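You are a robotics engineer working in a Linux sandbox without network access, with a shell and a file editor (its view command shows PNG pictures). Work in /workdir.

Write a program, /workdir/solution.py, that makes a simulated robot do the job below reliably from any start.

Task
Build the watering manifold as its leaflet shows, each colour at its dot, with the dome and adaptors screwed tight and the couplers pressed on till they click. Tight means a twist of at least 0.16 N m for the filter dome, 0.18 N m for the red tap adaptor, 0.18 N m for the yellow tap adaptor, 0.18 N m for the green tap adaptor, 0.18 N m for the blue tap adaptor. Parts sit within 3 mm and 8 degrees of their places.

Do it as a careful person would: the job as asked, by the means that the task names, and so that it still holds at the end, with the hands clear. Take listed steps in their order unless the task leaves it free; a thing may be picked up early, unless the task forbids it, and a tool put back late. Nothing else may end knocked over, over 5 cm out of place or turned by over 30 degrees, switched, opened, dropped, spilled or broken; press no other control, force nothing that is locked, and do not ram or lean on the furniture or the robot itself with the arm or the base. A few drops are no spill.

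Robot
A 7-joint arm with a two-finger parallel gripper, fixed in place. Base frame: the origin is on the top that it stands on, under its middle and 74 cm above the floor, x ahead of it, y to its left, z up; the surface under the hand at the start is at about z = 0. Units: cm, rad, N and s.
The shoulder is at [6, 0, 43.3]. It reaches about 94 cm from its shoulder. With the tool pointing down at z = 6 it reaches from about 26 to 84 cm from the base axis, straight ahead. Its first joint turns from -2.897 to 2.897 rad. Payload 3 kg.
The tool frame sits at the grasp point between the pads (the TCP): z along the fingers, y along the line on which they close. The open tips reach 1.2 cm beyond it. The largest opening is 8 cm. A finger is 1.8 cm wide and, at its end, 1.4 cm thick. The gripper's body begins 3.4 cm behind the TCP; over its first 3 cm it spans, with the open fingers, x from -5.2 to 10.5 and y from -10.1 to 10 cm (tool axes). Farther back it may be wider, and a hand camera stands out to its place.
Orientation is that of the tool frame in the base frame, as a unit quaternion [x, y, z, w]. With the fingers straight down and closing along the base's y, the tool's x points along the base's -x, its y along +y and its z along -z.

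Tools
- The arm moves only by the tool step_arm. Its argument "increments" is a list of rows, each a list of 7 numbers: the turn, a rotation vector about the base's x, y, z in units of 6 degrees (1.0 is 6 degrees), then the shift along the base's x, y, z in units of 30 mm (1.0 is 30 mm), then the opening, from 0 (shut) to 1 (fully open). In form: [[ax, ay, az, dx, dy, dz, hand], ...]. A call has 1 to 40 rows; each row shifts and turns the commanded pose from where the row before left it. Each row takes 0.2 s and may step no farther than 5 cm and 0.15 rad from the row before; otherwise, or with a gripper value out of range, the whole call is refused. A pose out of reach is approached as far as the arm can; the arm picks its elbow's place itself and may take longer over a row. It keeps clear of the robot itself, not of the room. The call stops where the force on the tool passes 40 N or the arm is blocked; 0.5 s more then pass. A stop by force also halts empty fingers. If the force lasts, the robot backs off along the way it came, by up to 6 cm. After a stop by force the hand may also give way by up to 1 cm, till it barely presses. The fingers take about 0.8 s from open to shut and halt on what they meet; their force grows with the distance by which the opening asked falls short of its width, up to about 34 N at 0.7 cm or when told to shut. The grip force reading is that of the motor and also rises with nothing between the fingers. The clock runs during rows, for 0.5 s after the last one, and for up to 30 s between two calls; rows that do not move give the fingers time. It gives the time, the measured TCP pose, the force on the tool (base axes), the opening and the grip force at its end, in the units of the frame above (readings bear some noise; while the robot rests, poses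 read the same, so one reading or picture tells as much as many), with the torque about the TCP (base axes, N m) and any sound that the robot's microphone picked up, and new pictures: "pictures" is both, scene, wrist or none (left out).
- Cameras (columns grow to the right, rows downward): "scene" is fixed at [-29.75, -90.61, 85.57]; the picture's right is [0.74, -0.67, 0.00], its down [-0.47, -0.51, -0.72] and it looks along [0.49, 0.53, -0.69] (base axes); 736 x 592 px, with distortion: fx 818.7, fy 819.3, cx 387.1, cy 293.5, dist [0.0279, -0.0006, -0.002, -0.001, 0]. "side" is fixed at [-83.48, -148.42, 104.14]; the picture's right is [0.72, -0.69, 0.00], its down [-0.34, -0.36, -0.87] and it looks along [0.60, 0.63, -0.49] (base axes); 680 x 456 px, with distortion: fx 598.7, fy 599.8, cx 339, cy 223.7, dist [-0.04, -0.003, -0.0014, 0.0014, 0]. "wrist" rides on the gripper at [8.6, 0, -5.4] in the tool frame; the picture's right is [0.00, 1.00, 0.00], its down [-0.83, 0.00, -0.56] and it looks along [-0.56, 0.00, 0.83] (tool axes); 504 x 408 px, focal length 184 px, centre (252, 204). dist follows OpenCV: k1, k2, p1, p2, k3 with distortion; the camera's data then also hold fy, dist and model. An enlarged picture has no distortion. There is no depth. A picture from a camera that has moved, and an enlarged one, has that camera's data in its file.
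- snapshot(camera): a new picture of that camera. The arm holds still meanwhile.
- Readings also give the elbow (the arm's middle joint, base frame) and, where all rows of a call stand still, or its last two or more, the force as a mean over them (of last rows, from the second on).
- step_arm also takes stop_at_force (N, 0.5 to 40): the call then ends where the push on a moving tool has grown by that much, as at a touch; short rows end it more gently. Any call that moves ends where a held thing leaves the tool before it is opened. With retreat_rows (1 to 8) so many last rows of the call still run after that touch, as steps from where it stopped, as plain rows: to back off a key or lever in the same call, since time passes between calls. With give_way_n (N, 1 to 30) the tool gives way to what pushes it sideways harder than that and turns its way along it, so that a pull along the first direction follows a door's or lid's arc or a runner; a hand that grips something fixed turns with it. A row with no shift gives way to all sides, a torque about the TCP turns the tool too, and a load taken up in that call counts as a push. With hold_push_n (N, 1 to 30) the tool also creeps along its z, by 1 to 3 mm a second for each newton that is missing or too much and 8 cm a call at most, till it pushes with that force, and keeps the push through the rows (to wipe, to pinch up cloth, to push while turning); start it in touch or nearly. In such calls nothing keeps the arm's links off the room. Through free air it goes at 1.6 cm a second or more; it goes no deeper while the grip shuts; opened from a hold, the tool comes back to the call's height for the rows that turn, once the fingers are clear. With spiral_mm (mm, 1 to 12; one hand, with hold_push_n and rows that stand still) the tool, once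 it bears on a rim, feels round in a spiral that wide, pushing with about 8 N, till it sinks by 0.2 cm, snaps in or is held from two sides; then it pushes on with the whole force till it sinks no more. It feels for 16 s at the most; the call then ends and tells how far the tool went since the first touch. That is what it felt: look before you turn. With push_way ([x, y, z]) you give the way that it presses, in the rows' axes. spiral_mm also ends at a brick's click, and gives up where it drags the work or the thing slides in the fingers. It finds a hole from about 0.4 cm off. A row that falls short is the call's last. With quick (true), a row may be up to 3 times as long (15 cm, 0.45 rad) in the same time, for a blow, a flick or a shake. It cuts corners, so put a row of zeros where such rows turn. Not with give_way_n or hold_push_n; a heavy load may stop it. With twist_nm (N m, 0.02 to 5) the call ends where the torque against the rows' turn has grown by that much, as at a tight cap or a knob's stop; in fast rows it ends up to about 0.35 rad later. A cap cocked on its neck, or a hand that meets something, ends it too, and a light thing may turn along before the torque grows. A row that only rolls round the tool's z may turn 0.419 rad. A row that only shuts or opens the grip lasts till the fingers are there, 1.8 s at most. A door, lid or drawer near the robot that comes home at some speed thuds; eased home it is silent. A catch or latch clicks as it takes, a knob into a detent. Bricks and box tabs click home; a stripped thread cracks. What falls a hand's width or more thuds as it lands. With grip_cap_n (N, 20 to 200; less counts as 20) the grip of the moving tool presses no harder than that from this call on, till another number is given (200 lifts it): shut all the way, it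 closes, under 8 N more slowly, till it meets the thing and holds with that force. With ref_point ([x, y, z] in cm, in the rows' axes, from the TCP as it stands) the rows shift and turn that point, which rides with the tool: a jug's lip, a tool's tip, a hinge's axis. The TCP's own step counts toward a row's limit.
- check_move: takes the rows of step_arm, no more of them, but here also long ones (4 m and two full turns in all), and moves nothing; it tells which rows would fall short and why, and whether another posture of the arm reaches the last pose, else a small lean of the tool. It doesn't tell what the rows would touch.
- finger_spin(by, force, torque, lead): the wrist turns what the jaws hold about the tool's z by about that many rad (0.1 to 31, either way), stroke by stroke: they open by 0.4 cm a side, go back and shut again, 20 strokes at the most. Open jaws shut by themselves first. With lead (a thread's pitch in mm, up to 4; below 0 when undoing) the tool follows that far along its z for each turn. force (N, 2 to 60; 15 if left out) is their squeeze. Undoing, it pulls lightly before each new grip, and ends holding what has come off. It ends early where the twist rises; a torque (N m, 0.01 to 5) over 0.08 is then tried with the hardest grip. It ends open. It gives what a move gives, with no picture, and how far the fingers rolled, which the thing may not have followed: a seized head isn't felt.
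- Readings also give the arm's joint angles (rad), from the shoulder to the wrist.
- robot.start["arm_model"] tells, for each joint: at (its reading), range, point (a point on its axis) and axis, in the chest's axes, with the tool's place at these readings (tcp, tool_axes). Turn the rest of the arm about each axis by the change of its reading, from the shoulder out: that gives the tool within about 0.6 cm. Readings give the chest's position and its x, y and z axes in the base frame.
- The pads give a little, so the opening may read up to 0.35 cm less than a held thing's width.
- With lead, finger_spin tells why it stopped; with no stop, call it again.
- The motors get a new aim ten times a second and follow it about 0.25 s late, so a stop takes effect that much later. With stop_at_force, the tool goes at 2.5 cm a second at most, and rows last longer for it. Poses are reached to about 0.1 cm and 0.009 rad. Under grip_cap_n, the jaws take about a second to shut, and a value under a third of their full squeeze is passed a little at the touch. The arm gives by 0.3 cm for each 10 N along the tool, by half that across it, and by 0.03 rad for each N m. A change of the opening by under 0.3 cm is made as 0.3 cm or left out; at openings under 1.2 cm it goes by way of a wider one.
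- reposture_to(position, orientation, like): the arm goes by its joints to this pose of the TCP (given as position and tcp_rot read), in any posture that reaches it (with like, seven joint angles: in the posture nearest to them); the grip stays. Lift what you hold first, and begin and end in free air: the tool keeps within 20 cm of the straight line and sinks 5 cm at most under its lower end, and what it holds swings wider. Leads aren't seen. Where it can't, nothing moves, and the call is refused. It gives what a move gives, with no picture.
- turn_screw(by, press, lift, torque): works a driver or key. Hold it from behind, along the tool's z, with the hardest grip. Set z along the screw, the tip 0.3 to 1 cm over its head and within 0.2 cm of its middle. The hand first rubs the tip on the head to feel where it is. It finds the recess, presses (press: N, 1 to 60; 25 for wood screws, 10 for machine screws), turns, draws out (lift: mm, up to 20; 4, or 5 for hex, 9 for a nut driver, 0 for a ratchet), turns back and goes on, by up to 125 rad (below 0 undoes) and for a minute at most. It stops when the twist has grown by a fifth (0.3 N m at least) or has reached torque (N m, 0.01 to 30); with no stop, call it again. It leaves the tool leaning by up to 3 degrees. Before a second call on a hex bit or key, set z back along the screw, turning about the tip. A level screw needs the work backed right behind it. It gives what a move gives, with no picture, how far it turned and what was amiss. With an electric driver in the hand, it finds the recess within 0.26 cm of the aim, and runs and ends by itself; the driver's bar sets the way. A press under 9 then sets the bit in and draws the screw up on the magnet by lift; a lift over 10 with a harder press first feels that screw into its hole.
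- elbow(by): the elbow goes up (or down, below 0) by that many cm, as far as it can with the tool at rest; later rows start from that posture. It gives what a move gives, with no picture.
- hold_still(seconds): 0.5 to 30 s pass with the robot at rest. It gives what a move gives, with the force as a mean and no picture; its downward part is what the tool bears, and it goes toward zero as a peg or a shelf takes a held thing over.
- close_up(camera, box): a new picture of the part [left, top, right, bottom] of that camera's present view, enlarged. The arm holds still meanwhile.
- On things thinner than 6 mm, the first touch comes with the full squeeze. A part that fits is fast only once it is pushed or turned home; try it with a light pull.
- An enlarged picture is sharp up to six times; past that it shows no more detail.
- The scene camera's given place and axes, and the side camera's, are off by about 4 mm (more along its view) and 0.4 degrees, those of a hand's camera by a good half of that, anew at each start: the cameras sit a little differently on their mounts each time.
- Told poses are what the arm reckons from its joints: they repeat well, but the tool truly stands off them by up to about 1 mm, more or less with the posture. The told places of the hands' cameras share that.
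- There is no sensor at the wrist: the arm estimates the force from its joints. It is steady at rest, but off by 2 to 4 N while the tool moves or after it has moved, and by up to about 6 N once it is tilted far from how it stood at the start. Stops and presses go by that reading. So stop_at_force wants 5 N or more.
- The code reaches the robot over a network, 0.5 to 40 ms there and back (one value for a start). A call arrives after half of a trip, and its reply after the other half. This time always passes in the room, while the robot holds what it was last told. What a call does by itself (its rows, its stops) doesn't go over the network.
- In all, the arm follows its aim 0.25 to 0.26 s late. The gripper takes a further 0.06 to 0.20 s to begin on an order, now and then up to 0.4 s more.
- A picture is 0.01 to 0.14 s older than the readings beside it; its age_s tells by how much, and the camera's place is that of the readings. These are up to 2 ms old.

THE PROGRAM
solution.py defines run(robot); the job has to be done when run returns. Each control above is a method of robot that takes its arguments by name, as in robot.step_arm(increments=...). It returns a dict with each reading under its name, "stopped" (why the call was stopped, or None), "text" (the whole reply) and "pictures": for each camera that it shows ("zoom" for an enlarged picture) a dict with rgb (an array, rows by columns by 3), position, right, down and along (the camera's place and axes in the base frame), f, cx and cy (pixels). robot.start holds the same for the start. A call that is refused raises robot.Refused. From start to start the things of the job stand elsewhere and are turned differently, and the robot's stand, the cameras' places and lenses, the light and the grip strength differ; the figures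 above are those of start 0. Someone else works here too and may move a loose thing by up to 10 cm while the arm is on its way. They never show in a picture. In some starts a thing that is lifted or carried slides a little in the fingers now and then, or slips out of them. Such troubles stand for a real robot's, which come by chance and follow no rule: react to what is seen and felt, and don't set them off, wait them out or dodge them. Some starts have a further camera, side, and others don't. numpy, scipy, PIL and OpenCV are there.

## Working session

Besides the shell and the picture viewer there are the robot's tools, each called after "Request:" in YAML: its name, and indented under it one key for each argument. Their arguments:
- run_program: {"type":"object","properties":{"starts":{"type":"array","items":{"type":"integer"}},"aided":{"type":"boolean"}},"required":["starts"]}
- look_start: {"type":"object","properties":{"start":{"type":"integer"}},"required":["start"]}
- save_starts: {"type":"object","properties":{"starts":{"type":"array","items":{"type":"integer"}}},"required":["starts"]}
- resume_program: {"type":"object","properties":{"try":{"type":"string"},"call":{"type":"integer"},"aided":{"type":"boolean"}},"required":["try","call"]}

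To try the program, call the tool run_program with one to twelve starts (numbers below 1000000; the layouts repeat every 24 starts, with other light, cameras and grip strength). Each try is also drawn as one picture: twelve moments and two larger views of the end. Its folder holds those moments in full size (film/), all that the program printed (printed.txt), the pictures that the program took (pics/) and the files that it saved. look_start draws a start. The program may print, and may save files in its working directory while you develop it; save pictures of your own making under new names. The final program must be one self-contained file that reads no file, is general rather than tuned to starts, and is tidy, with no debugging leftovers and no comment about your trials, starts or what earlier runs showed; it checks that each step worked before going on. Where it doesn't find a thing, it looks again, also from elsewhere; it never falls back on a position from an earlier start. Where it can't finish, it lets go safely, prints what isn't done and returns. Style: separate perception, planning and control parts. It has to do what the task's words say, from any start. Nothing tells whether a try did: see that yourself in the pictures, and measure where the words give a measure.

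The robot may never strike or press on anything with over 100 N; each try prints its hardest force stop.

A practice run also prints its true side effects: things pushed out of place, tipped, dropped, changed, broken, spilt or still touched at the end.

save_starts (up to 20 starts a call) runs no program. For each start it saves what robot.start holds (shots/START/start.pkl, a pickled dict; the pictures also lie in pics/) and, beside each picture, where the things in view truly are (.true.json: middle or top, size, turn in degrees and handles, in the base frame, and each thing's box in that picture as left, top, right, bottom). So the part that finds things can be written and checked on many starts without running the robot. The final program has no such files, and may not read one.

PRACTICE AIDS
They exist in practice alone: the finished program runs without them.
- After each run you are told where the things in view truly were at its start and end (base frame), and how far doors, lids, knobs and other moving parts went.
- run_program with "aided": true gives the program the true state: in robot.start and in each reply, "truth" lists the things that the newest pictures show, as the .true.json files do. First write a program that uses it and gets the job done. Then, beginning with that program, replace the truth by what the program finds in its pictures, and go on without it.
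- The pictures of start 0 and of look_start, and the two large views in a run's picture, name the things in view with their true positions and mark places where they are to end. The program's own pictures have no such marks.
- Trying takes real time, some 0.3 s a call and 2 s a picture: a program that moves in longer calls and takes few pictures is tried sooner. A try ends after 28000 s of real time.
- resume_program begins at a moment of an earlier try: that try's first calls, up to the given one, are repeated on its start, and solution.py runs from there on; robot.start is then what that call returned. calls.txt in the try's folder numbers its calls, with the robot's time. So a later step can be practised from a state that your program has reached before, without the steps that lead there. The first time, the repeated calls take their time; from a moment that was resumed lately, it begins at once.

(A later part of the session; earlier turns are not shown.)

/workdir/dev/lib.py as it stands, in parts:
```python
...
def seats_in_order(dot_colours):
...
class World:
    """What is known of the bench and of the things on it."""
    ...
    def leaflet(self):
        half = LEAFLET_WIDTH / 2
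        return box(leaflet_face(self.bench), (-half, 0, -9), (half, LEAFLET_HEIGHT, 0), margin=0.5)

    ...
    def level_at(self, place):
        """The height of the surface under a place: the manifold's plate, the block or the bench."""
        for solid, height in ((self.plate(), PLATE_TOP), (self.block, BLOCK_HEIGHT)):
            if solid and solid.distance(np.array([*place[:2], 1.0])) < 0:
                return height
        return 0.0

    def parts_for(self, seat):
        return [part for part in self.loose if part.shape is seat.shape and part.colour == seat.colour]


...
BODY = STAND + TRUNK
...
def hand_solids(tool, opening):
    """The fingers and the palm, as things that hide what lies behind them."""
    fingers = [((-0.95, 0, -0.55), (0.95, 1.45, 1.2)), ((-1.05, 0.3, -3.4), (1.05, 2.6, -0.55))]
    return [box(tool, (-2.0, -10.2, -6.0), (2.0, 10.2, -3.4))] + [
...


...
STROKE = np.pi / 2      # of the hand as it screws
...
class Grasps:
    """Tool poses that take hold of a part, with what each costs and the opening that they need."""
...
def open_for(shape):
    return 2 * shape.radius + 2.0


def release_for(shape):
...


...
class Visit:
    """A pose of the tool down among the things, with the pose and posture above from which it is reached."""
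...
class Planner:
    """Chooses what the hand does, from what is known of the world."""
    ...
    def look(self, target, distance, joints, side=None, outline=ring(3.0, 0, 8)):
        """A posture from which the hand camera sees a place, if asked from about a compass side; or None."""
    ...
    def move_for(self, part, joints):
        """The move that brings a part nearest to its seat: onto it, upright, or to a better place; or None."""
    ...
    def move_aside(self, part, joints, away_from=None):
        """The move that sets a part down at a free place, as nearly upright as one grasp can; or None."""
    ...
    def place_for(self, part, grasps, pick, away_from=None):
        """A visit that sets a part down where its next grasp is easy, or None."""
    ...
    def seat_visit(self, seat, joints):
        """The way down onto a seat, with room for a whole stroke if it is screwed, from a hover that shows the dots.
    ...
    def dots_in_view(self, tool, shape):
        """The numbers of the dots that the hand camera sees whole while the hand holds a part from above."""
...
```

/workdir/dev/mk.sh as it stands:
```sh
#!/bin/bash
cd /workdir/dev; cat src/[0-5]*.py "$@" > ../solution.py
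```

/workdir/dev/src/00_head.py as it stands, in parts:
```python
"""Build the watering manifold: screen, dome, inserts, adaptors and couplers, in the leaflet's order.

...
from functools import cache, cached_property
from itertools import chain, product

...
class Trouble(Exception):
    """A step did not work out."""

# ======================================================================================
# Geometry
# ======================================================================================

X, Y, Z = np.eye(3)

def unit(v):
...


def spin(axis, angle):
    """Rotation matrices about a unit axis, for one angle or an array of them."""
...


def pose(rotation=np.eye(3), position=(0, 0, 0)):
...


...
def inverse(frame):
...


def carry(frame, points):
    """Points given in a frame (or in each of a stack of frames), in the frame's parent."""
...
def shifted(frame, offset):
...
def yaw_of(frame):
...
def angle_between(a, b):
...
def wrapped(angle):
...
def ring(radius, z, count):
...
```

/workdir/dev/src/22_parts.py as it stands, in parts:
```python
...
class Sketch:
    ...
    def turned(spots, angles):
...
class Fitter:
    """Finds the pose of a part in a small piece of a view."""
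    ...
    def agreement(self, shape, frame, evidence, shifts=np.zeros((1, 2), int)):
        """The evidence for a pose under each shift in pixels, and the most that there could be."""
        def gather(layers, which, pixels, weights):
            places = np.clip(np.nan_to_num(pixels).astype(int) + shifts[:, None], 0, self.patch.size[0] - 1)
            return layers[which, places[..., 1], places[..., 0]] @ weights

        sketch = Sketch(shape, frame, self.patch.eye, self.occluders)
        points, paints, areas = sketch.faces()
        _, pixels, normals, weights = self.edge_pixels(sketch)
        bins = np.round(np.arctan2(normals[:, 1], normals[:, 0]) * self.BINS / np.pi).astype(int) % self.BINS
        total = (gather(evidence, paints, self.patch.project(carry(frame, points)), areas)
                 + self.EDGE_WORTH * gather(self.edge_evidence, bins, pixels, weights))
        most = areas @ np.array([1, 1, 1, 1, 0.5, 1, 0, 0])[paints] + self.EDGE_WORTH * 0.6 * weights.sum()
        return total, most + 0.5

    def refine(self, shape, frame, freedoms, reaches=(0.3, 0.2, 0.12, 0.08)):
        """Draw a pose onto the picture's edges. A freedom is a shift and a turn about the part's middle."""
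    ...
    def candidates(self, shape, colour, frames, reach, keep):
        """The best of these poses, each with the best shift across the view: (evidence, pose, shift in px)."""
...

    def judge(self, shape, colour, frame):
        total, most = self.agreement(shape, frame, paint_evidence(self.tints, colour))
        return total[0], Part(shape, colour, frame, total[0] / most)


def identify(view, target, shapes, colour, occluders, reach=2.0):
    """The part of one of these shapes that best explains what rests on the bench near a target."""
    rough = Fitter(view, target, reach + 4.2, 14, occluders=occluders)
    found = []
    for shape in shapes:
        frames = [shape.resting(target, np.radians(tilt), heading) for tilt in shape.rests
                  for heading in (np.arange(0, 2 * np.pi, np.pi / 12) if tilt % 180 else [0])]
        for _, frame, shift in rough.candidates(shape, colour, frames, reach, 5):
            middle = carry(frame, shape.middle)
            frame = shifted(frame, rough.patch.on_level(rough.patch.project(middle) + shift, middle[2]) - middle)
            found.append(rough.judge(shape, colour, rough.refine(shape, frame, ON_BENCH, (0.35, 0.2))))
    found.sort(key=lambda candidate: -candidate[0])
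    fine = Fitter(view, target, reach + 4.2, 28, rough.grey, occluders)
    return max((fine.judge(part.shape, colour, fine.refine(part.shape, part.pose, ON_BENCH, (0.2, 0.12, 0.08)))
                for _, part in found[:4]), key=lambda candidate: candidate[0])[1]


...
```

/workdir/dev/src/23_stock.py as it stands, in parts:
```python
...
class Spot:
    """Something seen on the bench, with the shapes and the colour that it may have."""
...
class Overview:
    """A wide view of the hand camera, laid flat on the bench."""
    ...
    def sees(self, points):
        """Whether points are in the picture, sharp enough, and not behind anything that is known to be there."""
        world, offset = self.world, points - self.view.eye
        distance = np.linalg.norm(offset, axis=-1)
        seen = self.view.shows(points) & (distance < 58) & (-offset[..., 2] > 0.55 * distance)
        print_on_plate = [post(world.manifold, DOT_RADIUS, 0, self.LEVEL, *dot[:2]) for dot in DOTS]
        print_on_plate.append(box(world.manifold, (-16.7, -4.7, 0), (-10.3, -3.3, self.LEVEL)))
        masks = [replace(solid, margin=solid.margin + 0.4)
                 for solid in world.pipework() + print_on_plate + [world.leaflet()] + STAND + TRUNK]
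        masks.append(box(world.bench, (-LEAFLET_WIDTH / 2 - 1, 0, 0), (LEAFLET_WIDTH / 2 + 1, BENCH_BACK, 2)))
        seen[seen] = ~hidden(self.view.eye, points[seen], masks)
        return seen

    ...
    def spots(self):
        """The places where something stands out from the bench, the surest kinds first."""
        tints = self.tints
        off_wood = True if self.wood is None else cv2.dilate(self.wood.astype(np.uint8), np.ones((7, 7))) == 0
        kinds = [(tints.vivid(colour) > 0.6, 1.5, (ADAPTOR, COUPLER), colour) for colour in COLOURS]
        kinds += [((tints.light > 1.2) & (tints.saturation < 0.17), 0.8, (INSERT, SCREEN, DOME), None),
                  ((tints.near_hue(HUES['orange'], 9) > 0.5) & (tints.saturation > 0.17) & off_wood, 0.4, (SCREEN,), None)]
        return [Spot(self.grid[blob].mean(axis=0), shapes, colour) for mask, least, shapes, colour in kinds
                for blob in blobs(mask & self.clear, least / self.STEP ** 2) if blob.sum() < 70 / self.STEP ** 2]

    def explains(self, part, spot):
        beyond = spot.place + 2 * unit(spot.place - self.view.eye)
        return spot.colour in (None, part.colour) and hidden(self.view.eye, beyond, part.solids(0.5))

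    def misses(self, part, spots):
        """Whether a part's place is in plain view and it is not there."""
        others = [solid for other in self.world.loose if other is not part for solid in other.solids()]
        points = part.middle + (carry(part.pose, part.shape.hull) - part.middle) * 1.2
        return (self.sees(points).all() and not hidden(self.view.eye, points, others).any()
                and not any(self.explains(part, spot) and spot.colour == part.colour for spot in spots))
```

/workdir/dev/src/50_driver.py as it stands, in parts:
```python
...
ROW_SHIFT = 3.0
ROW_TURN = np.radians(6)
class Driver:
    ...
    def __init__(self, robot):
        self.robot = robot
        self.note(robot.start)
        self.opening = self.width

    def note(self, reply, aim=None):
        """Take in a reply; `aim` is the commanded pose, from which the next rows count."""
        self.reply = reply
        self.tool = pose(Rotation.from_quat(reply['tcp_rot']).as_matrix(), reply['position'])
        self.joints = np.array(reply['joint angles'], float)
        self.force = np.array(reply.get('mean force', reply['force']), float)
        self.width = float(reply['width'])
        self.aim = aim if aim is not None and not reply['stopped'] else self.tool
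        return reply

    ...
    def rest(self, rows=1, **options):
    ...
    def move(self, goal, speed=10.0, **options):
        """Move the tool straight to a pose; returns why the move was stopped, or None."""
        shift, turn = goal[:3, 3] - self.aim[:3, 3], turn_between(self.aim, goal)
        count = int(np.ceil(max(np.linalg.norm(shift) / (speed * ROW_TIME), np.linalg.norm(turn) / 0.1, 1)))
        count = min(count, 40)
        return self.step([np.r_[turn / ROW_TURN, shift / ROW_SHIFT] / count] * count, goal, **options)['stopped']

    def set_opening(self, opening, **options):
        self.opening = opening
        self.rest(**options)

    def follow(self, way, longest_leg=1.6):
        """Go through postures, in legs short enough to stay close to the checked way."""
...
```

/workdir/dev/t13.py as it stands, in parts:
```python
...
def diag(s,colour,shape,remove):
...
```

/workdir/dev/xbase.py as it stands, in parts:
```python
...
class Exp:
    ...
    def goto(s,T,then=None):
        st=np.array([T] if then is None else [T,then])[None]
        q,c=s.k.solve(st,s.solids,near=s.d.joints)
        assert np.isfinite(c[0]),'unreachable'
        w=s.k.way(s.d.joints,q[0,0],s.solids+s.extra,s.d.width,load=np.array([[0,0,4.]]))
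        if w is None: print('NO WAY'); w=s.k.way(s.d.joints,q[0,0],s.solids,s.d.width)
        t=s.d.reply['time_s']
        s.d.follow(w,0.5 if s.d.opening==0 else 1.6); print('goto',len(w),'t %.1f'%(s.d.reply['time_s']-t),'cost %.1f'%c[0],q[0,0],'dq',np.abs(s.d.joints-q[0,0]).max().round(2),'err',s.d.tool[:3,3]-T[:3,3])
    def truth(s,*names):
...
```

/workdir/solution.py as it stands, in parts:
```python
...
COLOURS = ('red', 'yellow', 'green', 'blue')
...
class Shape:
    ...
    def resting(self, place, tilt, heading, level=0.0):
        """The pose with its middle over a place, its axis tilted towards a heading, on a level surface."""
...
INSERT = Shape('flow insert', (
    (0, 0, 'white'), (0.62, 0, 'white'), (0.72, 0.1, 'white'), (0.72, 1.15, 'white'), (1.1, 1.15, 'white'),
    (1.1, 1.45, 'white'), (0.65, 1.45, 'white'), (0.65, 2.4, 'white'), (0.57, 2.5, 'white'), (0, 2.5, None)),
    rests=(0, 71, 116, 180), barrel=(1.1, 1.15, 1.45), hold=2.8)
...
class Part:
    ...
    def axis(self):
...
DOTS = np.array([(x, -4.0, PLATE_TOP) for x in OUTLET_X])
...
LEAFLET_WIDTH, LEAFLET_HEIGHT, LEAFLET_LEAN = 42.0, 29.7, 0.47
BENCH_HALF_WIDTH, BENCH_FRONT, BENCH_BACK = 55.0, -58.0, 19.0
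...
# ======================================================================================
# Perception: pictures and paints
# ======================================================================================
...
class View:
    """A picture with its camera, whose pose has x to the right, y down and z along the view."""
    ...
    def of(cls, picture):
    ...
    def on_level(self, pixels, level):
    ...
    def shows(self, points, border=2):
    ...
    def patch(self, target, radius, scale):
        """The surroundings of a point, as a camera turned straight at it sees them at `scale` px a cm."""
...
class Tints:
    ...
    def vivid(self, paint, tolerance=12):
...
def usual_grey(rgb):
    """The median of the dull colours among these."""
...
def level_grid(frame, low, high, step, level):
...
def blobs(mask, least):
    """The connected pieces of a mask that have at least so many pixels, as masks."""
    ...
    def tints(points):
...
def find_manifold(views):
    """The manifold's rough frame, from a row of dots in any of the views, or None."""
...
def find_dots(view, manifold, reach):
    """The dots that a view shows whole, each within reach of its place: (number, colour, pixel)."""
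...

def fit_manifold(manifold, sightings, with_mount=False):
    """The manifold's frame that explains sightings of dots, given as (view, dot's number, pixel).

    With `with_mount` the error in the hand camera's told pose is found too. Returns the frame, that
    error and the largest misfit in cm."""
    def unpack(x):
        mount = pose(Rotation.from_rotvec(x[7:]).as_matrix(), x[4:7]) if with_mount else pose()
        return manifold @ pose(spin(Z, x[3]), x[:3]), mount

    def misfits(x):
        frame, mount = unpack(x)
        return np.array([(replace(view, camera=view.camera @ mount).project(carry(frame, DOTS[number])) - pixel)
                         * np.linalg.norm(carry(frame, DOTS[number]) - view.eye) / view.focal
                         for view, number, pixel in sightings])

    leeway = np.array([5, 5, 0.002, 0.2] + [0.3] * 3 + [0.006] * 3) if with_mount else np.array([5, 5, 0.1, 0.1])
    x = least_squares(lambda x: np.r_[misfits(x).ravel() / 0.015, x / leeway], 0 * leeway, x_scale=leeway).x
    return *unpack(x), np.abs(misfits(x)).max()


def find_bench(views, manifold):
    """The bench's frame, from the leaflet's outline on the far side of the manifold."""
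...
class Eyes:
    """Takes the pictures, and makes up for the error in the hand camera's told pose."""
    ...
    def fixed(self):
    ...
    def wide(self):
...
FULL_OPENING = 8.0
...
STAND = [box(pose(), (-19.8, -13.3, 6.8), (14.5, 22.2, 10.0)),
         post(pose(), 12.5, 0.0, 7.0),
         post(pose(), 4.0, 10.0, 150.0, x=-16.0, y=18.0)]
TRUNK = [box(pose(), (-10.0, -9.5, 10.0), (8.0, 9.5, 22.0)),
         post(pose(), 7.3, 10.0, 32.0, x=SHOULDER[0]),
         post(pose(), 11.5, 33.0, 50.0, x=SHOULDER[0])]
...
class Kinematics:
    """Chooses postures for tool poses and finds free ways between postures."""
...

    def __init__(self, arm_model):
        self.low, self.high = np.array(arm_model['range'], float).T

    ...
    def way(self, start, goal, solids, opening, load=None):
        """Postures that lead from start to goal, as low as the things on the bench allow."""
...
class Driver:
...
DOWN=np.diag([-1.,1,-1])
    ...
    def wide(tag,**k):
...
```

```bash
cd /workdir/dev; python3 - <<'E'
p='src/22_parts.py'; s=open(p).read()
a=s.index("def identify")
s=s[:a]+'''# Freedoms of a fit, each a shift and a turn.
ON_BENCH = np.array([(1, 0, 0, 0, 0, 0), (0, 1, 0, 0, 0, 0), (0, 0, 0, 0, 0, 0.5)])
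ANYHOW = np.diag([1, 1, 1, 0.3, 0.3, 0.3])


def in_the_way(eye, target, radius, solids):
    """Those of the solids that may hide something within a radius of the target."""
    line = np.linspace(eye, target, 30)
    return [solid for solid in solids if (solid.distance(line) < np.linspace(1, radius + 1, 30)).any()]


def identify(view, target, shapes, colour, solids, level=0.0, reach=2.0):
    """The part of one of these shapes that best explains what rests on a level near the line of sight to a target."""
    occluders = in_the_way(view.eye, target, reach + 3.5, solids)
    rough = Fitter(view, target, reach + 4.2, 14, occluders=occluders)
    found = []
    for shape in shapes:
        frames = [rough.moved(shape, shape.resting(target, np.radians(tilt), heading, level), rough.patch.centre)
                  for tilt in shape.rests for heading in (np.arange(0, 2 * np.pi, np.pi / 12) if tilt % 180 else [0])]
        for _, frame, shift in rough.candidates(shape, colour, frames, reach, 5):
            frame = rough.moved(shape, frame, rough.patch.centre + shift)
            found.append(rough.judge(shape, colour, rough.refine(shape, frame, ON_BENCH, (0.35, 0.2))))
    found.sort(key=lambda candidate: -candidate[0])
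    fine = Fitter(view, target, reach + 4.2, 28, rough.grey, occluders)
    return max((fine.judge(part.shape, colour, fine.refine(part.shape, part.pose, ON_BENCH, (0.2, 0.12, 0.08)))
                for _, part in found[:4]), key=lambda candidate: candidate[0])[1]


def fit_in_hand(view, tool, held, opening, grey):
    """A held part, given and returned in the tool's frame, as it has slid or turned between the pads."""
    shape, frame = held.shape, tool @ held.pose
    fitter = Fitter(view, carry(frame, shape.middle), shape.length / 2 + 3, 36, grey, hand_solids(tool, opening))
    across, closing, along = tool[:3, :3].T
    freedoms = [np.r_[across, 0, 0, 0], np.r_[along, 0, 0, 0], np.r_[0.3 * closing, 0, 0, 0], np.r_[0, 0, 0, 0.3 * closing]]
    starts = [tool @ pose(spin(Y, pitch), (0, 0, slide)) @ held.pose
              for pitch in np.linspace(-0.4, 0.4, 5) for slide in np.linspace(-1.2, 1.2, 13)]
    starts = [frame] + [start for _, start, _ in fitter.candidates(shape, held.colour, starts, 0, 4)]
    part = max((fitter.judge(shape, held.colour, fitter.refine(shape, start, freedoms)) for start in starts),
               key=lambda candidate: candidate[0])[1]
    return replace(part, pose=inverse(tool) @ part.pose)


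def fit_on_seat(view, part, solids, grey):
    """A part that should sit on its seat, at the height at which it is seen."""
    shape = part.shape
    fitter = Fitter(view, part.middle, shape.length / 2 + 3, 36, grey, in_the_way(view.eye, part.middle, 4, solids))
    starts = [shifted(part.pose, height * Z) for height in np.arange(-0.3, 2.4, 0.15)]
    freedoms = np.diag([0.1, 0.1, 1, 0, 0, 0])[:3]
    return max((fitter.judge(shape, part.colour, fitter.refine(shape, start, freedoms, (0.15, 0.1, 0.08)))
                for _, start, _ in fitter.candidates(shape, part.colour, starts, 0, 3)),
               key=lambda candidate: candidate[0])[1]


'''
s=s.replace('''    def judge(self''','''    def moved(self, shape, frame, pixel):
        """A pose shifted on its level till the part's middle is seen at a pixel."""
        middle = carry(frame, shape.middle)
        return shifted(frame, self.patch.on_level(pixel, middle[2]) - middle)

    def judge(self''')
s=s.replace("return total[0], Part(shape, colour, frame, total[0] / most)","return total[0], Part(shape, colour, frame, total[0] / (most + 0.1 * shape.length * shape.radius))")
s=s.replace("return total, most + 0.5","return total, most + 0.2")
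open(p,'w').write(s)

p='src/23_stock.py'; s=open(p).read()
s=s.replace("seen = self.view.shows(points) & (distance < 58) & (-offset[..., 2] > 0.55 * distance)","seen = self.view.shows(points, 5) & (distance < 54) & (-offset[..., 2] > 0.6 * distance)")
s=s.replace("[world.leaflet()] + STAND + TRUNK]","[world.leaflet()] + BODY]")
s=s.replace("(-LEAFLET_WIDTH / 2 - 1, 0, 0), (LEAFLET_WIDTH / 2 + 1, BENCH_BACK, 2)))","(-LEAFLET_WIDTH / 2 - 1, -1, 0), (LEAFLET_WIDTH / 2 + 1, BENCH_BACK, 2)))")
s=s.replace("""        return [Spot(self.grid[blob].mean(axis=0), shapes, colour) for mask, least, shapes, colour in kinds
                for blob in blobs(mask & self.clear, least / self.STEP ** 2) if blob.sum() < 70 / self.STEP ** 2]
""","""        return [Spot(self.grid[blob].mean(axis=0), shapes, colour) for mask, least, shapes, colour in kinds
                for blob in blobs(mask & self.clear, least / self.STEP ** 2)
                if blob.sum() < 70 / self.STEP ** 2 and (INSERT not in shapes or self.stands_out(blob))]

    def stands_out(self, blob):
        \"\"\"Whether a blob is lighter than the bench on nearly all sides.\"\"\"
        near, far = (cv2.dilate(blob.astype(np.uint8), np.ones((size, size))) > 0 for size in (5, 11))
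        around = self.tints.light[far & ~near & self.clear]
        return len(around) > 0.5 * np.sum(far & ~near) and self.tints.light[blob].mean() > 1.13 * np.percentile(around, 75)
""")
s=s.replace("(tints.vivid(colour) > 0.6, 1.5,","(tints.vivid(colour) > 0.6, 1.0,")
a=s.index("    def misses"); s=s[:a].rstrip()+"\n\n\n"
s='''# ======================================================================================
# Perception: taking stock of the bench, and the cameras
# ======================================================================================

'''+s
open(p,'w').write(s)

p='src/50_driver.py'; s=open(p).read()
s=s.replace("""        self.note(robot.start)
""","""        self.sounds = ''
        self.note(robot.start)
""")
s=s.replace("""        self.reply = reply
""","""        self.reply = reply
        self.sounds += str(reply.get('heard') or '')
""")
s=s.replace("""        count = min(count, 40)
        return self.step([np.r_[turn / ROW_TURN, shift / ROW_SHIFT] / count] * count, goal, **options)['stopped']
""","""        count = min(count, 40)
        reply = self.step([np.r_[turn / ROW_TURN, shift / ROW_SHIFT] / count] * count, goal, **options)
        if reply['stopped'] and "on the row's line" in reply['text']:
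            self.aim = shifted(goal, unit(shift) * ((self.tool[:3, 3] - goal[:3, 3]) @ unit(shift)))
        return reply['stopped']
""")
open(p,'w').write(s)
E
cat > src/51_hand.py <<'E'
class Hand(Driver):
    """What the robot does by feel."""

    TOUCH = 6.0         # N
    GIVE = 0.03         # cm a newton along the tool; half of that across it
    PITCH = 0.2         # of the threads
    STROKES_HOME = 12

    def __init__(self, robot):
        super().__init__(robot)
        self.held = None    # the part in the fingers, in the tool's frame

    def travel(self, planner, joints):
        load = self.held and carry(self.held.pose, self.held.shape.hull)
        self.follow(planner.way(self.joints, joints, round(self.width, 1), load), 0.5 if self.held else 1.6)
        self.rest()
        self.check_hold()

    def go(self, goal, speed=10.0):
        """A straight move on which nothing should be met."""
        stopped = self.move(goal, speed)
        self.check_hold()
        if stopped:
            raise Trouble(f'the hand was stopped: {stopped}')

    def rise(self, height):
        self.go(shifted(self.aim, max(height - self.aim[2, 3], 0) * Z))

    def check_hold(self):
        if self.held and self.width < 0.4:
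            self.held = None
            raise Trouble('the part slipped out of the fingers')

    def touch(self, goal, expected=0.0):
        """Move gently till something is met, within `expected` of the goal if all is well. Returns the way left."""
        left = np.inf
        while self.move(goal, 2.5, stop_at_force=self.TOUCH):
            self.check_hold()
            before, left = left, np.linalg.norm(goal[:3, 3] - self.tool[:3, 3])
            if left < expected or before - left < 0.25:
                return left
        return 0.0

    def shut_on(self, shape):
        self.set_opening(0.0, grip_cap_n=shape.squeeze)

    def let_go(self, opening):
        self.held = None
        self.set_opening(opening)

    def feel_for_bore(self):
        self.step([np.zeros(6)] * 3, hold_push_n=8.0, spiral_mm=4.0)
        self.check_hold()

    def press(self, until):
        """Push down in steps, yielding sideways, till `until` holds or the push is as hard as the arm allows."""
        self.rest(2)
        idle, push, start = self.force, 0.0, self.aim
        while not until(push) and push < 33 and start[2, 3] - self.aim[2, 3] < 3:
            sideways = (self.force - idle) * (1, 1, 0) * self.GIVE / 3
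            if self.move(shifted(self.aim, sideways - min(0.2, (36 - push) * self.GIVE) * Z)):
                break
            push = self.force[2] - idle[2]
        self.move(self.tool)

    def shove(self):
        """A push that ends at the arm's own force limit."""
        self.move(shifted(self.aim, -2.5 * Z), 2.0)
        self.move(self.tool)

    def twist(self, readings):
        """The torque against the turn of a screw, as a mean of several readings."""
        return np.mean([self.reply['wrist_torque'][2]] + [self.rest()['wrist_torque'][2] for _ in range(readings - 1)])

    def regrip(self, tool, shape):
        self.set_opening(release_for(shape))
        self.go(tool)
        self.shut_on(shape)
        if abs(self.width - 2 * shape.radius) > 0.5:
            raise Trouble('the part is not on its thread')

    def screw(self, start, seat, strokes=0):
        """Turn the part in the fingers down its thread and tighten it; each stroke begins at the yaw of `start`."""
        self.held = None
        lowest = start[2, 3]

        def stroke_from(height, angle):
            return pose(start[:3, :3], (*start[:2, 3], height)) @ pose(spin(Z, angle), self.PITCH * angle / (2 * np.pi) * Z)

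        height, idle = self.aim[2, 3], []
        for count in range(strokes, 2 * self.STROKES_HOME):
            stopped = self.move(stroke_from(height, STROKE), twist_nm=0.2)
            idle.append(self.reply['wrist_torque'][2])
            height = max(height - self.PITCH * STROKE / (2 * np.pi), lowest)
            self.regrip(stroke_from(height, 0), seat.shape)
            if stopped or count >= self.STROKES_HOME:
                if self.tighten(lambda angle: stroke_from(height, angle), seat.twist, np.median(idle[:-1] or [0.05])):
                    return count + 1
                self.regrip(stroke_from(height, 0), seat.shape)
        raise Trouble('the thread does not draw tight')

    def tighten(self, turned, needed, idle):
        """Turn on in small steps, measuring the twist; whether it got well past what is needed."""
        twists = []
        for angle in np.arange(1, 21) * 0.07:
            self.move(turned(angle))
            twists.append(self.twist(3) - idle)
            if min(twists[-2:]) > 1.55 * needed and len(twists) > 1:
                return True
            if len(twists) >= 5 and np.mean(twists[-4:]) < 0.3 * needed:
                return False
        return np.mean(twists[-8:]) > 1.15 * needed


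E
cat > src/55_scout.py <<'E'
# ======================================================================================
# The job
# ======================================================================================

SURE = 0.42         # the least match at which a fit is believed
SURVEY = ((-28, -8), (-28, -30), (0, -30), (28, -30), (28, -8))


def first_sight(robot, eyes, hand, kinematics):
    """A rough world, from the start's pictures or else from a look all round."""
    views = [View.of(picture) for picture in robot.start['pictures'].values()]
    for roll in (None, *np.linspace(kinematics.low[6] + 0.3, kinematics.high[6] - 0.3, 5)):
        if roll is not None:
            hand.follow([np.r_[hand.joints[:6], roll]])
            hand.rest()
            views = eyes.fixed() + [eyes.wide()]
        manifold = find_manifold(views)
        if manifold is not None:
            return World(manifold, find_bench(views, manifold))
    raise Trouble('the manifold is nowhere to be seen')


class Scout:
    """Takes the camera round and keeps the world up to date."""

    def __init__(self, eyes, hand, planner):
        self.eyes, self.hand, self.planner, self.world = eyes, hand, planner, planner.world
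        self.grey = None

    def go_look(self, target, distance, **options):
        """Bring the camera over a place; whether that could be done."""
        joints = self.planner.look(target, distance, self.hand.joints, **options)
        if joints is not None:
            self.hand.travel(self.planner, joints)
        return joints is not None

    def learn_manifold(self):
        """Read the dots from several sides: that gives the seats and the error in the camera's told pose."""
        world = self.world
        for distance in (24, 28, 32):
            views, sightings, colours = [], [], np.zeros((len(DOTS), len(COLOURS)))
            for side in (-2.9, -1.57, -0.25, 1.57):
                middle = carry(world.manifold, DOTS.mean(axis=0))
                if not self.go_look(middle, distance, side=yaw_of(world.manifold) + side, outline=0.3 * Z + ring(1, 0, 4)):
                    continue
                views.append(self.eyes.wide())
                seen = find_manifold(views[-1:])
                world.manifold = world.manifold if seen is None else seen
                close = self.eyes.close(self.hand.tool, carry(world.manifold, DOTS.mean(axis=0)), 12.5)
                for number, colour, pixel in find_dots(close, world.manifold, 0.8):
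                    sightings.append((close, number, pixel))
                    colours[number, COLOURS.index(colour)] += 1
            if len(sightings) < 9 or len(set(colours.argmax(axis=1))) < len(DOTS) or not colours.any(axis=1).all():
                continue
            manifold, error, misfit = fit_manifold(world.manifold, sightings, with_mount=True)
            if misfit < 0.1:
                world.manifold, self.eyes.error = manifold, error
                views = [replace(view, camera=view.camera @ error) for view in views]
                world.bench = find_bench(views + self.eyes.fixed(), manifold)
                world.seats = seats_in_order([COLOURS[best] for best in colours.argmax(axis=1)])
                beside = carry(manifold, [(x, y, 0) for x in range(-20, 21) for y in (-9, -7.5, 7.5, 9)])
                self.grey = usual_grey(np.array([view.colours(beside) for view in views]))
                return
        raise Trouble('the dots on the manifold cannot be read')

    def check_manifold(self, shape):
        """Fit the manifold to the dots under the hand; returns how far it has moved."""
        world, view = self.world, self.eyes.wide()
        before = world.manifold
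        for attempt in range(2):
            numbers = self.planner.dots_in_view(self.hand.tool, shape)
            sightings = [(view, number, pixel) for number, colour, pixel in find_dots(view, world.manifold, 0.5)
                         if number in numbers and colour == world.seats[-len(DOTS):][number].colour]
            if len(sightings) >= 2:
                manifold, _, misfit = fit_manifold(world.manifold, sightings)
                if misfit < 0.1:
                    world.manifold = manifold
                    return np.linalg.norm(carry(manifold, DOTS) - carry(before, DOTS), axis=1).max()
            seen = find_manifold([view] + (self.eyes.fixed() if attempt else []))
            world.manifold = before if seen is None else seen
        moved = np.linalg.norm(carry(world.manifold, DOTS) - carry(before, DOTS), axis=1).max()
        if moved < 1.5:
            world.manifold = before
        return np.inf

    def examine(self, place, shapes, colour):
        """Look closely at a place, and note the part that is there, if any."""
        world, hand = self.world, self.hand
        others = [part for part in world.loose if np.linalg.norm((part.middle - place)[:2]) > 2.2]
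        solids = replace(world, loose=others).solids() + BODY + hand_solids(hand.tool, hand.width)
        part = identify(self.eyes.close(hand.tool, place, 6.0), place, shapes, colour, solids, world.level_at(place))
        if part.match < SURE:
            return None
        world.loose = [other for other in world.loose if np.linalg.norm(other.middle - part.middle) > 1.5 and (
            part.shape is INSERT or other.shape is not part.shape or other.colour != part.colour)] + [part]
        return part

    def recheck(self, part):
        """A known part as it is seen now; it is forgotten if it is gone."""
        self.world.loose = [other for other in self.world.loose if other is not part]
        return self.examine(part.middle, (part.shape,), part.colour)

    def take_stock(self, near=None):
        """Note the parts in view that are not known yet, and look again at the known ones near a place."""
        world = self.world
        overview = Overview(self.eyes.wide(), world)
        block, whole = overview.block() or (None, False)
        if block and (whole or not world.block):
            world.block = block
        for part in list(world.loose) if near is not None else ():
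            if np.linalg.norm((part.middle - near)[:2]) < 13 and overview.sees(carry(part.pose, part.shape.hull)).all():
                self.recheck(part)
        for spot in overview.spots():
            shapes = [shape for shape in spot.shapes if any(
                seat.shape is shape and seat.colour == spot.colour and not seat.filled for seat in world.seats)]
            if shapes and not any(overview.explains(part, spot) for part in world.loose):
                self.examine(spot.place, shapes, spot.colour)

    def survey(self):
        for x, y in SURVEY:
            if self.go_look(carry(self.world.bench, (x, y, 0)), 36):
                self.take_stock()

    def look_round(self, place, side=None):
        if self.go_look(np.array([*place[:2], 1.5]), 30, side=side):
            self.take_stock(near=place)

    def find(self, seat, near):
        """The parts that fit a seat. If none is known, the bench is searched outwards from a place."""
        world = self.world
        places = level_grid(world.bench, (-42, -48), (43, 9), 14, 0.0).reshape(-1, 3)
        places = places[np.min([solid.distance(places + 8 * Z) for solid in STAND + [world.leaflet()]], axis=0) > 2]
        places = [near] * 3 + sorted(places, key=lambda place: np.linalg.norm(place - near))
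        for count, place in enumerate(places):
            if world.parts_for(seat):
                break
            self.look_round(place, side=2.2 * count)
        return world.parts_for(seat)

    def in_hand(self):
        hand = self.hand
        middle = carry(hand.tool, hand.held.middle)
        view = self.eyes.close(hand.tool, middle, hand.held.shape.length / 2 + 1.8)
        return fit_in_hand(view, hand.tool, hand.held, hand.width, self.grey)

    def on_seat(self, seat):
        hand, part = self.hand, self.world.on_seat(seat)
        view = self.eyes.close(hand.tool, part.middle, part.shape.length / 2 + 2.5)
        return fit_on_seat(view, part, self.world.solids(without=seat) + hand_solids(hand.tool, hand.width), self.grey)


E
cat > src/58_job.py <<'E'
class Builder:
    """Fills the seats step by step, and starts a part afresh whenever something goes wrong."""

    TROUBLES = 8        # that a seat may give before it is given up
    MOVES = 6           # of a part before it is on its seat

    def __init__(self, hand, planner, scout):
        self.hand, self.planner, self.scout, self.world = hand, planner, scout, planner.world
        self.last_seen = self.world.manifold[:3, 3]

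    def build(self):
        for _, step in groupby(self.world.seats, key=lambda seat: seat.shape):
            waiting = [(seat, 0) for seat in step]
            while waiting:
                seat, troubles = waiting.pop(0)
                self.planner.whim = 0.7 * troubles
                try:
                    self.fill(seat)
                except Trouble as trouble:
                    if troubles == self.TROUBLES:
                        raise Trouble(f'{seat}: {trouble}')
                    self.recover()
                    waiting.insert(0 if troubles % 3 < 2 else len(waiting), (seat, troubles + 1))

    def fill(self, seat):
        for _ in range(self.MOVES):
            move = self.next_move(seat)
            if not self.pick(move):
                continue
            if not move.place:
                return self.install(seat)
            self.set_down(move.place, move.opening)
        raise Trouble('the part cannot be stood up')

    def next_move(self, seat):
        """The next move of a part for this seat, or else of a neighbour that is in its way."""
        parts = self.scout.find(seat, self.last_seen)
        if not parts:
            raise Trouble('the part is nowhere to be seen')
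        parts.sort(key=lambda part: np.linalg.norm(part.middle - self.world.on_seat(seat).middle))
        moves = (self.planner.move_for(part, self.hand.joints) for part in parts)
        place = parts[0].middle
        neighbours = sorted(self.world.loose, key=lambda part: np.linalg.norm(part.middle - place))[1:4]
        clearing = (self.planner.move_aside(part, self.hand.joints, away_from=place) for part in neighbours
                    if np.linalg.norm(part.middle - place) < 16)
        move = next(filter(None, chain(moves, clearing)), None)
        self.last_seen = move.part.middle if move else place
        if move is None:
            raise Trouble('the part cannot be grasped')
        return move

    def pick(self, move):
        """Take up a part; False if it turns out not to lie as planned."""
        hand, planned = self.hand, move.part
        hand.let_go(move.opening)
        hand.travel(self.planner, move.pick.joints)
        part = self.scout.recheck(planned)
        if not part or np.linalg.norm(part.middle - planned.middle) > 0.6 or angle_between(part.axis, planned.axis) > 0.2:
            return False
        turn = np.arcsin(np.cross(planned.axis, part.axis)[2] / max(np.sin(part.tilt) ** 2, 0.5))
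        tool = pose(spin(Z, turn), part.middle) @ shifted(move.pick.tool, -planned.middle)
        lift = move.pick.hover[:3, 3] - move.pick.tool[:3, 3]
        hand.go(shifted(tool, 0.85 * lift))
        if hand.touch(tool, expected=0.3) > 0.3:
            hand.go(shifted(tool, lift))
            raise Trouble('the hand met something on its way down')
        hand.shut_on(part.shape)
        if hand.width < 0.4 or not move.place and not min(part.shape.stack)[0] - 0.3 < hand.width / 2 < part.shape.radius + 0.1:
            hand.let_go(move.opening)
            hand.go(shifted(tool, lift))
            raise Trouble('the fingers did not get hold of the part')
        self.world.loose.remove(part)
        held = inverse(hand.tool) @ part.pose
        hand.held = replace(part, pose=shifted(held, -carry(held, part.shape.middle)[1] * Y))
        hand.go(shifted(tool, lift), speed=6.0)
        return True

    def set_down(self, visit, opening):
        hand = self.hand
        hand.travel(self.planner, visit.joints)
        lift = visit.hover[:3, 3] - visit.tool[:3, 3]
        hand.go(shifted(visit.tool, 0.6 * lift))
        if hand.touch(shifted(visit.tool, -0.8 * Z), expected=1.3) > 2.3:
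            hand.go(visit.hover)
            raise Trouble('the part met something on its way down')
        hand.check_hold()
        part = replace(hand.held, pose=hand.tool @ hand.held.pose)
        tilt = min(np.radians(part.shape.rests), key=lambda rest: abs(rest - part.tilt))
        self.world.loose.append(replace(part, pose=part.shape.resting(part.middle, tilt, np.arctan2(*part.axis[1::-1]))))
        hand.let_go(opening)
        hand.go(shifted(hand.aim, lift))

    def install(self, seat):
        hand = self.hand
        for _ in range(4):
            visit = self.planner.seat_visit(seat, hand.joints)
            hand.travel(self.planner, visit.joints)
            if self.scout.check_manifold(seat.shape) < 1.0:
                break
        else:
            raise Trouble('the dots cannot be made out')
        seen = self.scout.in_hand()
        home = pose(visit.tool[:3, :3] @ DOWN, self.world.on_seat(seat).pose[:3, 3])
        self.lower(seat, home @ inverse(hand.held.pose), visit.hover[2, 3])
        self.fasten(seat, home @ pose(DOWN, seat.shape.hold * Z))
        hand.let_go(release_for(seat.shape))
        hand.rise(visit.hover[2, 3] + 1)
        seen = self.scout.on_seat(seat)
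        seat.filled = True

    def lower(self, seat, tool, hover):
        """Bring the held part into its bore or onto its thread; `tool` is the pose in which it would be home."""
        hand = self.hand

        def height():
            return seat.home + hand.tool[2, 3] - tool[2, 3]

        hand.go(shifted(tool, (hover - tool[2, 3]) * Z))
        hand.go(shifted(tool, (seat.mouth + 1.0 - seat.home) * Z))
        hand.touch(shifted(tool, -0.5 * Z), expected=seat.entered - seat.home + 0.5)
        if seat.entered < height() < seat.mouth + 0.5:
            hand.feel_for_bore()
        if height() > seat.entered:
            hand.rise(hover)
            raise Trouble('the part does not go in')

    def fasten(self, seat, tool):
        hand = self.hand
        if seat.fastening == 'screw':
            hand.screw(tool, seat)
        elif seat.fastening == 'press':
            hand.press(until=lambda push: push > 30)
        elif seat.fastening == 'click':
            hand.sounds = ''
            hand.press(until=lambda push: 'snap' in hand.sounds)
            if 'snap' not in hand.sounds:
                hand.shove()
            if 'snap' not in hand.sounds:
                raise Trouble('the coupler does not click')

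    def put_away(self):
        """Set down whatever the hand holds, at a free place."""
        hand = self.hand
        if hand.held:
            part = replace(hand.held, pose=hand.tool @ hand.held.pose)
            tilt = min(np.radians(part.shape.rests), key=lambda rest: abs(rest - part.tilt))
            grasps = Grasps(hand.tool[None], np.zeros(1), open_for(part.shape), tilt)
            place = self.planner.place_for(part, grasps, Visit(hand.tool, hand.tool, hand.joints, 0.0))
            if place:
                self.set_down(place, grasps.opening)

    def recover(self):
        """Get the hand free and clear, and see how things lie where it was."""
        hand = self.hand
        if hand.held is None and hand.opening == 0:
            self.last_seen = hand.tool[:3, 3]
        try:
            self.put_away()
        except Trouble:
            self.last_seen = hand.tool[:3, 3]
        if hand.held is None:
            hand.let_go(max(hand.opening, min(hand.width + 1.0, FULL_OPENING)))
            hand.move(shifted(hand.tool, 4 * Z), stop_at_force=10.0)
            self.scout.look_round(self.last_seen)


def run(robot):
    hand, world = Hand(robot), None
    eyes, kinematics = Eyes(robot, hand.tool), Kinematics(robot.start['arm_model'])
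    try:
        hand.rise(36)
        world = first_sight(robot, eyes, hand, kinematics)
        planner = Planner(kinematics, eyes, world)
        scout = Scout(eyes, hand, planner)
        scout.learn_manifold()
        scout.survey()
        Builder(hand, planner, scout).build()
        print('The manifold is built.')
    except Trouble as trouble:
        left = ', '.join(str(seat) for seat in world.seats if not seat.filled) if world and world.seats else 'everything'
        print(f'Stopped, because {trouble}. Not done: {left}.')
    hand.move(shifted(hand.aim, max(26 - hand.aim[2, 3], 0) * Z))
E
sed -i 's/from itertools import chain, product/from itertools import chain, groupby, product/' src/00_head.py
cat > dbg.py <<'E'


# ---- development harness ----
import pickle, time, traceback
np.set_printoptions(precision=2, suppress=True, linewidth=200)
LOG=[]; NOW={'hand':None,'truth':[]}
def say(*a):
    h=NOW['hand']; line='%6.1f '%(h.reply['time_s'] if h else 0)+' '.join(str(x) for x in a)
    with open('trace.txt','a') as f: f.write(line+'\n')
def short(p): return '%s %s %s t%d m%.2f'%(p.colour or '',p.shape.name.split()[-1],p.middle,round(np.degrees(p.tilt)),p.match)
def true_near(p,middle=None):
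    m=p.middle if middle is None else middle
    T=[t for t in NOW['truth'] if p.shape.name in t['name'] and (p.colour or '') in t['name']]
    return min(T,key=lambda t:np.linalg.norm(t['centre']-m),default=None)
def wrap(owner,name,after=None,before=None):
    old=getattr(owner,name) if not isinstance(owner,dict) else owner[name]
    def new(*a,**k):
        if before: before(*a,**k)
        try: r=old(*a,**k)
        except Trouble as e:
            if not getattr(e,'said',0): e.said=1; say('TROUBLE in',name,':',e,'| tool',NOW['hand'].tool[:3,3],'w',NOW['hand'].width)
            raise
        if after: after(r,*a,**k)
        return r
    if isinstance(owner,dict): owner[name]=new
    else: setattr(owner,name,new)
def keep(tag,view,**k):
    v=replace(view,rgb=cv2.imencode('.jpg',view.rgb.astype(np.uint8),[1,97,cv2.IMWRITE_JPEG_SAMPLING_FACTOR,cv2.IMWRITE_JPEG_SAMPLING_FACTOR_444])[1]).__dict__
    LOG.append(dict(tag=tag,view=v,t=NOW['hand'].reply['time_s'],truth=NOW['truth'],**k)); return len(LOG)-1
def pd(p): return dict(shape=p.shape.name,colour=p.colour,pose=p.pose,match=p.match)
def sd(S): return [(s.pose,s.half,s.margin) for s in S]
def a_identify(r,view,target,shapes,colour,solids,level=0.0,**k):
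    n=keep('identify',view,target=target,shapes=[s.name for s in shapes],colour=colour,solids=sd(solids),level=level,part=pd(r)); t=true_near(r)
    say('  #%d identify'%n,short(r),'d%.0f'%np.linalg.norm(view.eye-target),('err %s tilt %d dyaw %.0f'%(r.middle-t['centre'],t['tilt'],np.degrees(wrapped(np.arctan2(r.axis[1],r.axis[0])-np.radians(t['yaw'])))*(5<t['tilt']<175))) if t else '')
def pitch_of(p): return np.degrees(np.arctan2(p.axis[0],-p.axis[2]))
def a_inhand(r,view,tool,held,opening,grey):
    n=keep('hand',view,tool=tool,held=pd(held),opening=opening,grey=grey,part=pd(r)); t=true_near(r,carry(tool,r.middle))
    say('  #%d in hand'%n,'thought',held.middle,'seen',r.middle-held.middle,'pitch %.1f m%.2f w%.2f'%(pitch_of(r),r.match,opening),('true %s tilt %d'%(carry(inverse(tool),t['centre'])-held.middle,t['tilt'])) if t else '')
def a_seat(r,view,part,solids,grey):
    n=keep('seat',view,nominal=pd(part),solids=sd(solids),grey=grey,part=pd(r)); t=true_near(r)
    say('  #%d on seat'%n,r.middle-part.middle,'m%.2f'%r.match,('true %s tilt %d'%(t['centre']-part.middle,t['tilt'])) if t else '')
G=globals()
wrap(G,'identify',a_identify); wrap(G,'fit_in_hand',a_inhand); wrap(G,'fit_on_seat',a_seat)
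wrap(G,'fit_manifold',lambda r,m,s,with_mount=False: say('  manifold',r[0][:3,3],'%.2f'%np.degrees(yaw_of(r[0])),'n',len(s),'misfit %.3f'%r[2],*((r[1][:3,3],) if with_mount else ())))
wrap(Overview,'spots',lambda r,o: say('  #%d overview'%keep('overview',o.view,manifold=o.world.manifold,bench=o.world.bench),len(r),'spots'))
wrap(Scout,'survey',lambda r,s: say('survey:',len(s.world.loose),'parts; block',bool(s.world.block)))
wrap(Scout,'look_round',before=lambda s,p,side=None: say(' look round',p))
wrap(Scout,'check_manifold',lambda r,s,sh: r>0.15 and say('  manifold moved %.2f'%r))
wrap(Builder,'fill',lambda r,s,seat: say('DONE',seat),lambda s,seat: say('SEAT',seat))
wrap(Builder,'next_move',lambda r,s,seat: say(' move',short(r.part),'open',r.opening,'skew %.0f'%np.degrees(np.arcsin(abs(r.pick.tool[:3,1]@r.part.axis))),'z',r.pick.tool[:3,2],'cost %.1f'%r.pick.cost,*(('to',r.place.tool[:3,3],'%.1f'%r.place.cost) if r.place else ())))
wrap(Builder,'pick',lambda r,s,m: say(' picked' if r else ' NOT AS PLANNED','w',s.hand.width))
wrap(Hand,'touch',lambda r,s,g,expected=0: (r>0 or expected>0.3) and say('  touch left %.2f'%r,'at',s.tool[:3,3],'lateral',(s.tool[:3,3]-g[:3,3])[:2]))
wrap(Hand,'feel_for_bore',lambda r,s: say('  SPIRAL',s.tool[:3,3],s.reply['stopped'],s.reply['text'][-300:].replace('\n','; ')))
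wrap(Hand,'press',lambda r,s,until: say('  pressed',s.tool[:3,3],s.sounds))
wrap(Hand,'shove',lambda r,s: say('  SHOVE',s.tool[:3,3],s.sounds))
TW=[]
wrap(Hand,'twist',lambda r,s,n: TW.append(r))
def a_tighten(r,s,turned,needed,idle): say('  tighten',r,'idle %.2f'%idle,np.array(TW)-idle); TW.clear()
wrap(Hand,'tighten',a_tighten)
wrap(Hand,'screw',lambda r,s,*a,**k: say('  screwed, strokes',r))
for n in ('set_down','install','lower','fasten','recover'): wrap(Builder,n)
wrap(Hand,'travel')
def a_note(r,s,reply,aim=None):
    NOW['hand']=s
    st=reply.get('stopped')
    if st and 'as much as was asked' not in st: say('  STOP',st[:110],s.tool[:3,3])
    if reply.get('heard') and 'snap' not in str(reply['heard']): say('  HEARD',reply['heard'])
wrap(Driver,'note',a_note)
class Spy:
    def __init__(s,r): s.r=r; s.start=r.start; s.Refused=r.Refused
    def __getattr__(s,n):
        f=getattr(s.r,n)
        def g(*a,**k):
            try: r=f(*a,**k)
            except s.r.Refused as e: say('  REFUSED',n,str(e)[:90]); raise
            if r.get('pictures') and 'truth' in r: NOW['truth']=r['truth']
            return r
        return g
plain_run=run
def run(robot):
    t0=time.time()
    try: plain_run(Spy(robot))
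    except Exception: say(traceback.format_exc()); print(traceback.format_exc()[-1200:])
    finally:
        pickle.dump(LOG,open('log.pkl','wb')); say('real %.0f s'%(time.time()-t0))
E
./mk.sh dbg.py; python3 -c "import sys; sys.path.insert(0,'/workdir'); import solution"; python3 -m pyflakes ../solution.py 2>&1 | head
```

```text
python3.13: No module named pyflakes
```

Request:
run_program:
  starts: [0]
  aided: true

```text
start 0: the program ran to its end; ended at 2111 s after 1543 calls; force stops 2, the hardest at 51 N; side effects: none; picture: runs/020_start0/film.png
truly, at the start (base frame, cm): watering manifold middle [39.4, -32.4, 3.8], turned -86.0 degrees; filter screen middle [25.7, -15.6, 3.0], turned 25.0 degrees; flow insert middle [26.9, -32.4, 1.3], turned 58.0 degrees; flow insert middle [21.5, -39.1, 1.3], turned 56.0 degrees; flow insert middle [24.3, -46.5, 1.3], turned 107.0 degrees; flow insert middle [42.0, -67.6, 1.3], turned -173.0 degrees; filter dome middle [47.3, -5.7, 2.4], turned -158.0 degrees; red tap adaptor middle [35.7, -3.8, 1.6], turned 82.0 degrees; red hose coupler middle [19.0, -59.6, 3.0], turned 155.0 degrees; yellow tap adaptor middle [10.1, -31.7, 1.6], turned -35.0 degrees; yellow hose coupler middle [27.5, -39.0, 1.5], turned 120.0 degrees; green tap adaptor middle [17.9, -5.1, 1.6], turned 34.0 degrees; green hose coupler middle [28.8, -74.2, 1.5], turned -102.0 degrees; blue tap adaptor middle [25.5, -23.2, 1.6], turned -151.0 degrees; blue hose coupler middle [16.7, -44.6, 1.5], turned 91.0 degrees; leaflet middle [57.9, -34.8, 13.3], turned -90.0 degrees
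truly, at the end (base frame, cm): watering manifold middle [39.4, -32.3, 3.8], turned -86.0 degrees; filter screen middle [38.5, -18.9, 9.0], turned 11.0 degrees; flow insert middle [39.0, -26.3, 7.5], turned 11.0 degrees; flow insert middle [39.4, -32.8, 7.5], turned 2.0 degrees; flow insert middle [40.3, -45.8, 7.5], turned 7.0 degrees; flow insert middle [39.9, -39.3, 7.5], turned 154.0 degrees; filter dome middle [38.5, -18.8, 9.5], turned -61.0 degrees; red tap adaptor middle [39.0, -26.3, 8.9], turned -12.0 degrees; red hose coupler middle [39.0, -26.3, 12.1], turned -175.0 degrees; yellow tap adaptor middle [39.4, -32.8, 8.9], turned -86.0 degrees; yellow hose coupler middle [39.4, -32.8, 12.1], turned 162.0 degrees; green tap adaptor middle [39.8, -39.3, 8.9], turned 43.0 degrees; green hose coupler middle [39.8, -39.3, 12.1], turned -33.0 degrees; blue tap adaptor middle [40.2, -45.7, 8.9], turned -102.0 degrees; blue hose coupler middle [40.2, -45.7, 12.1], turned 67.0 degrees; leaflet middle [57.9, -34.8, 13.3], turned -90.0 degrees
The manifold is built.
```

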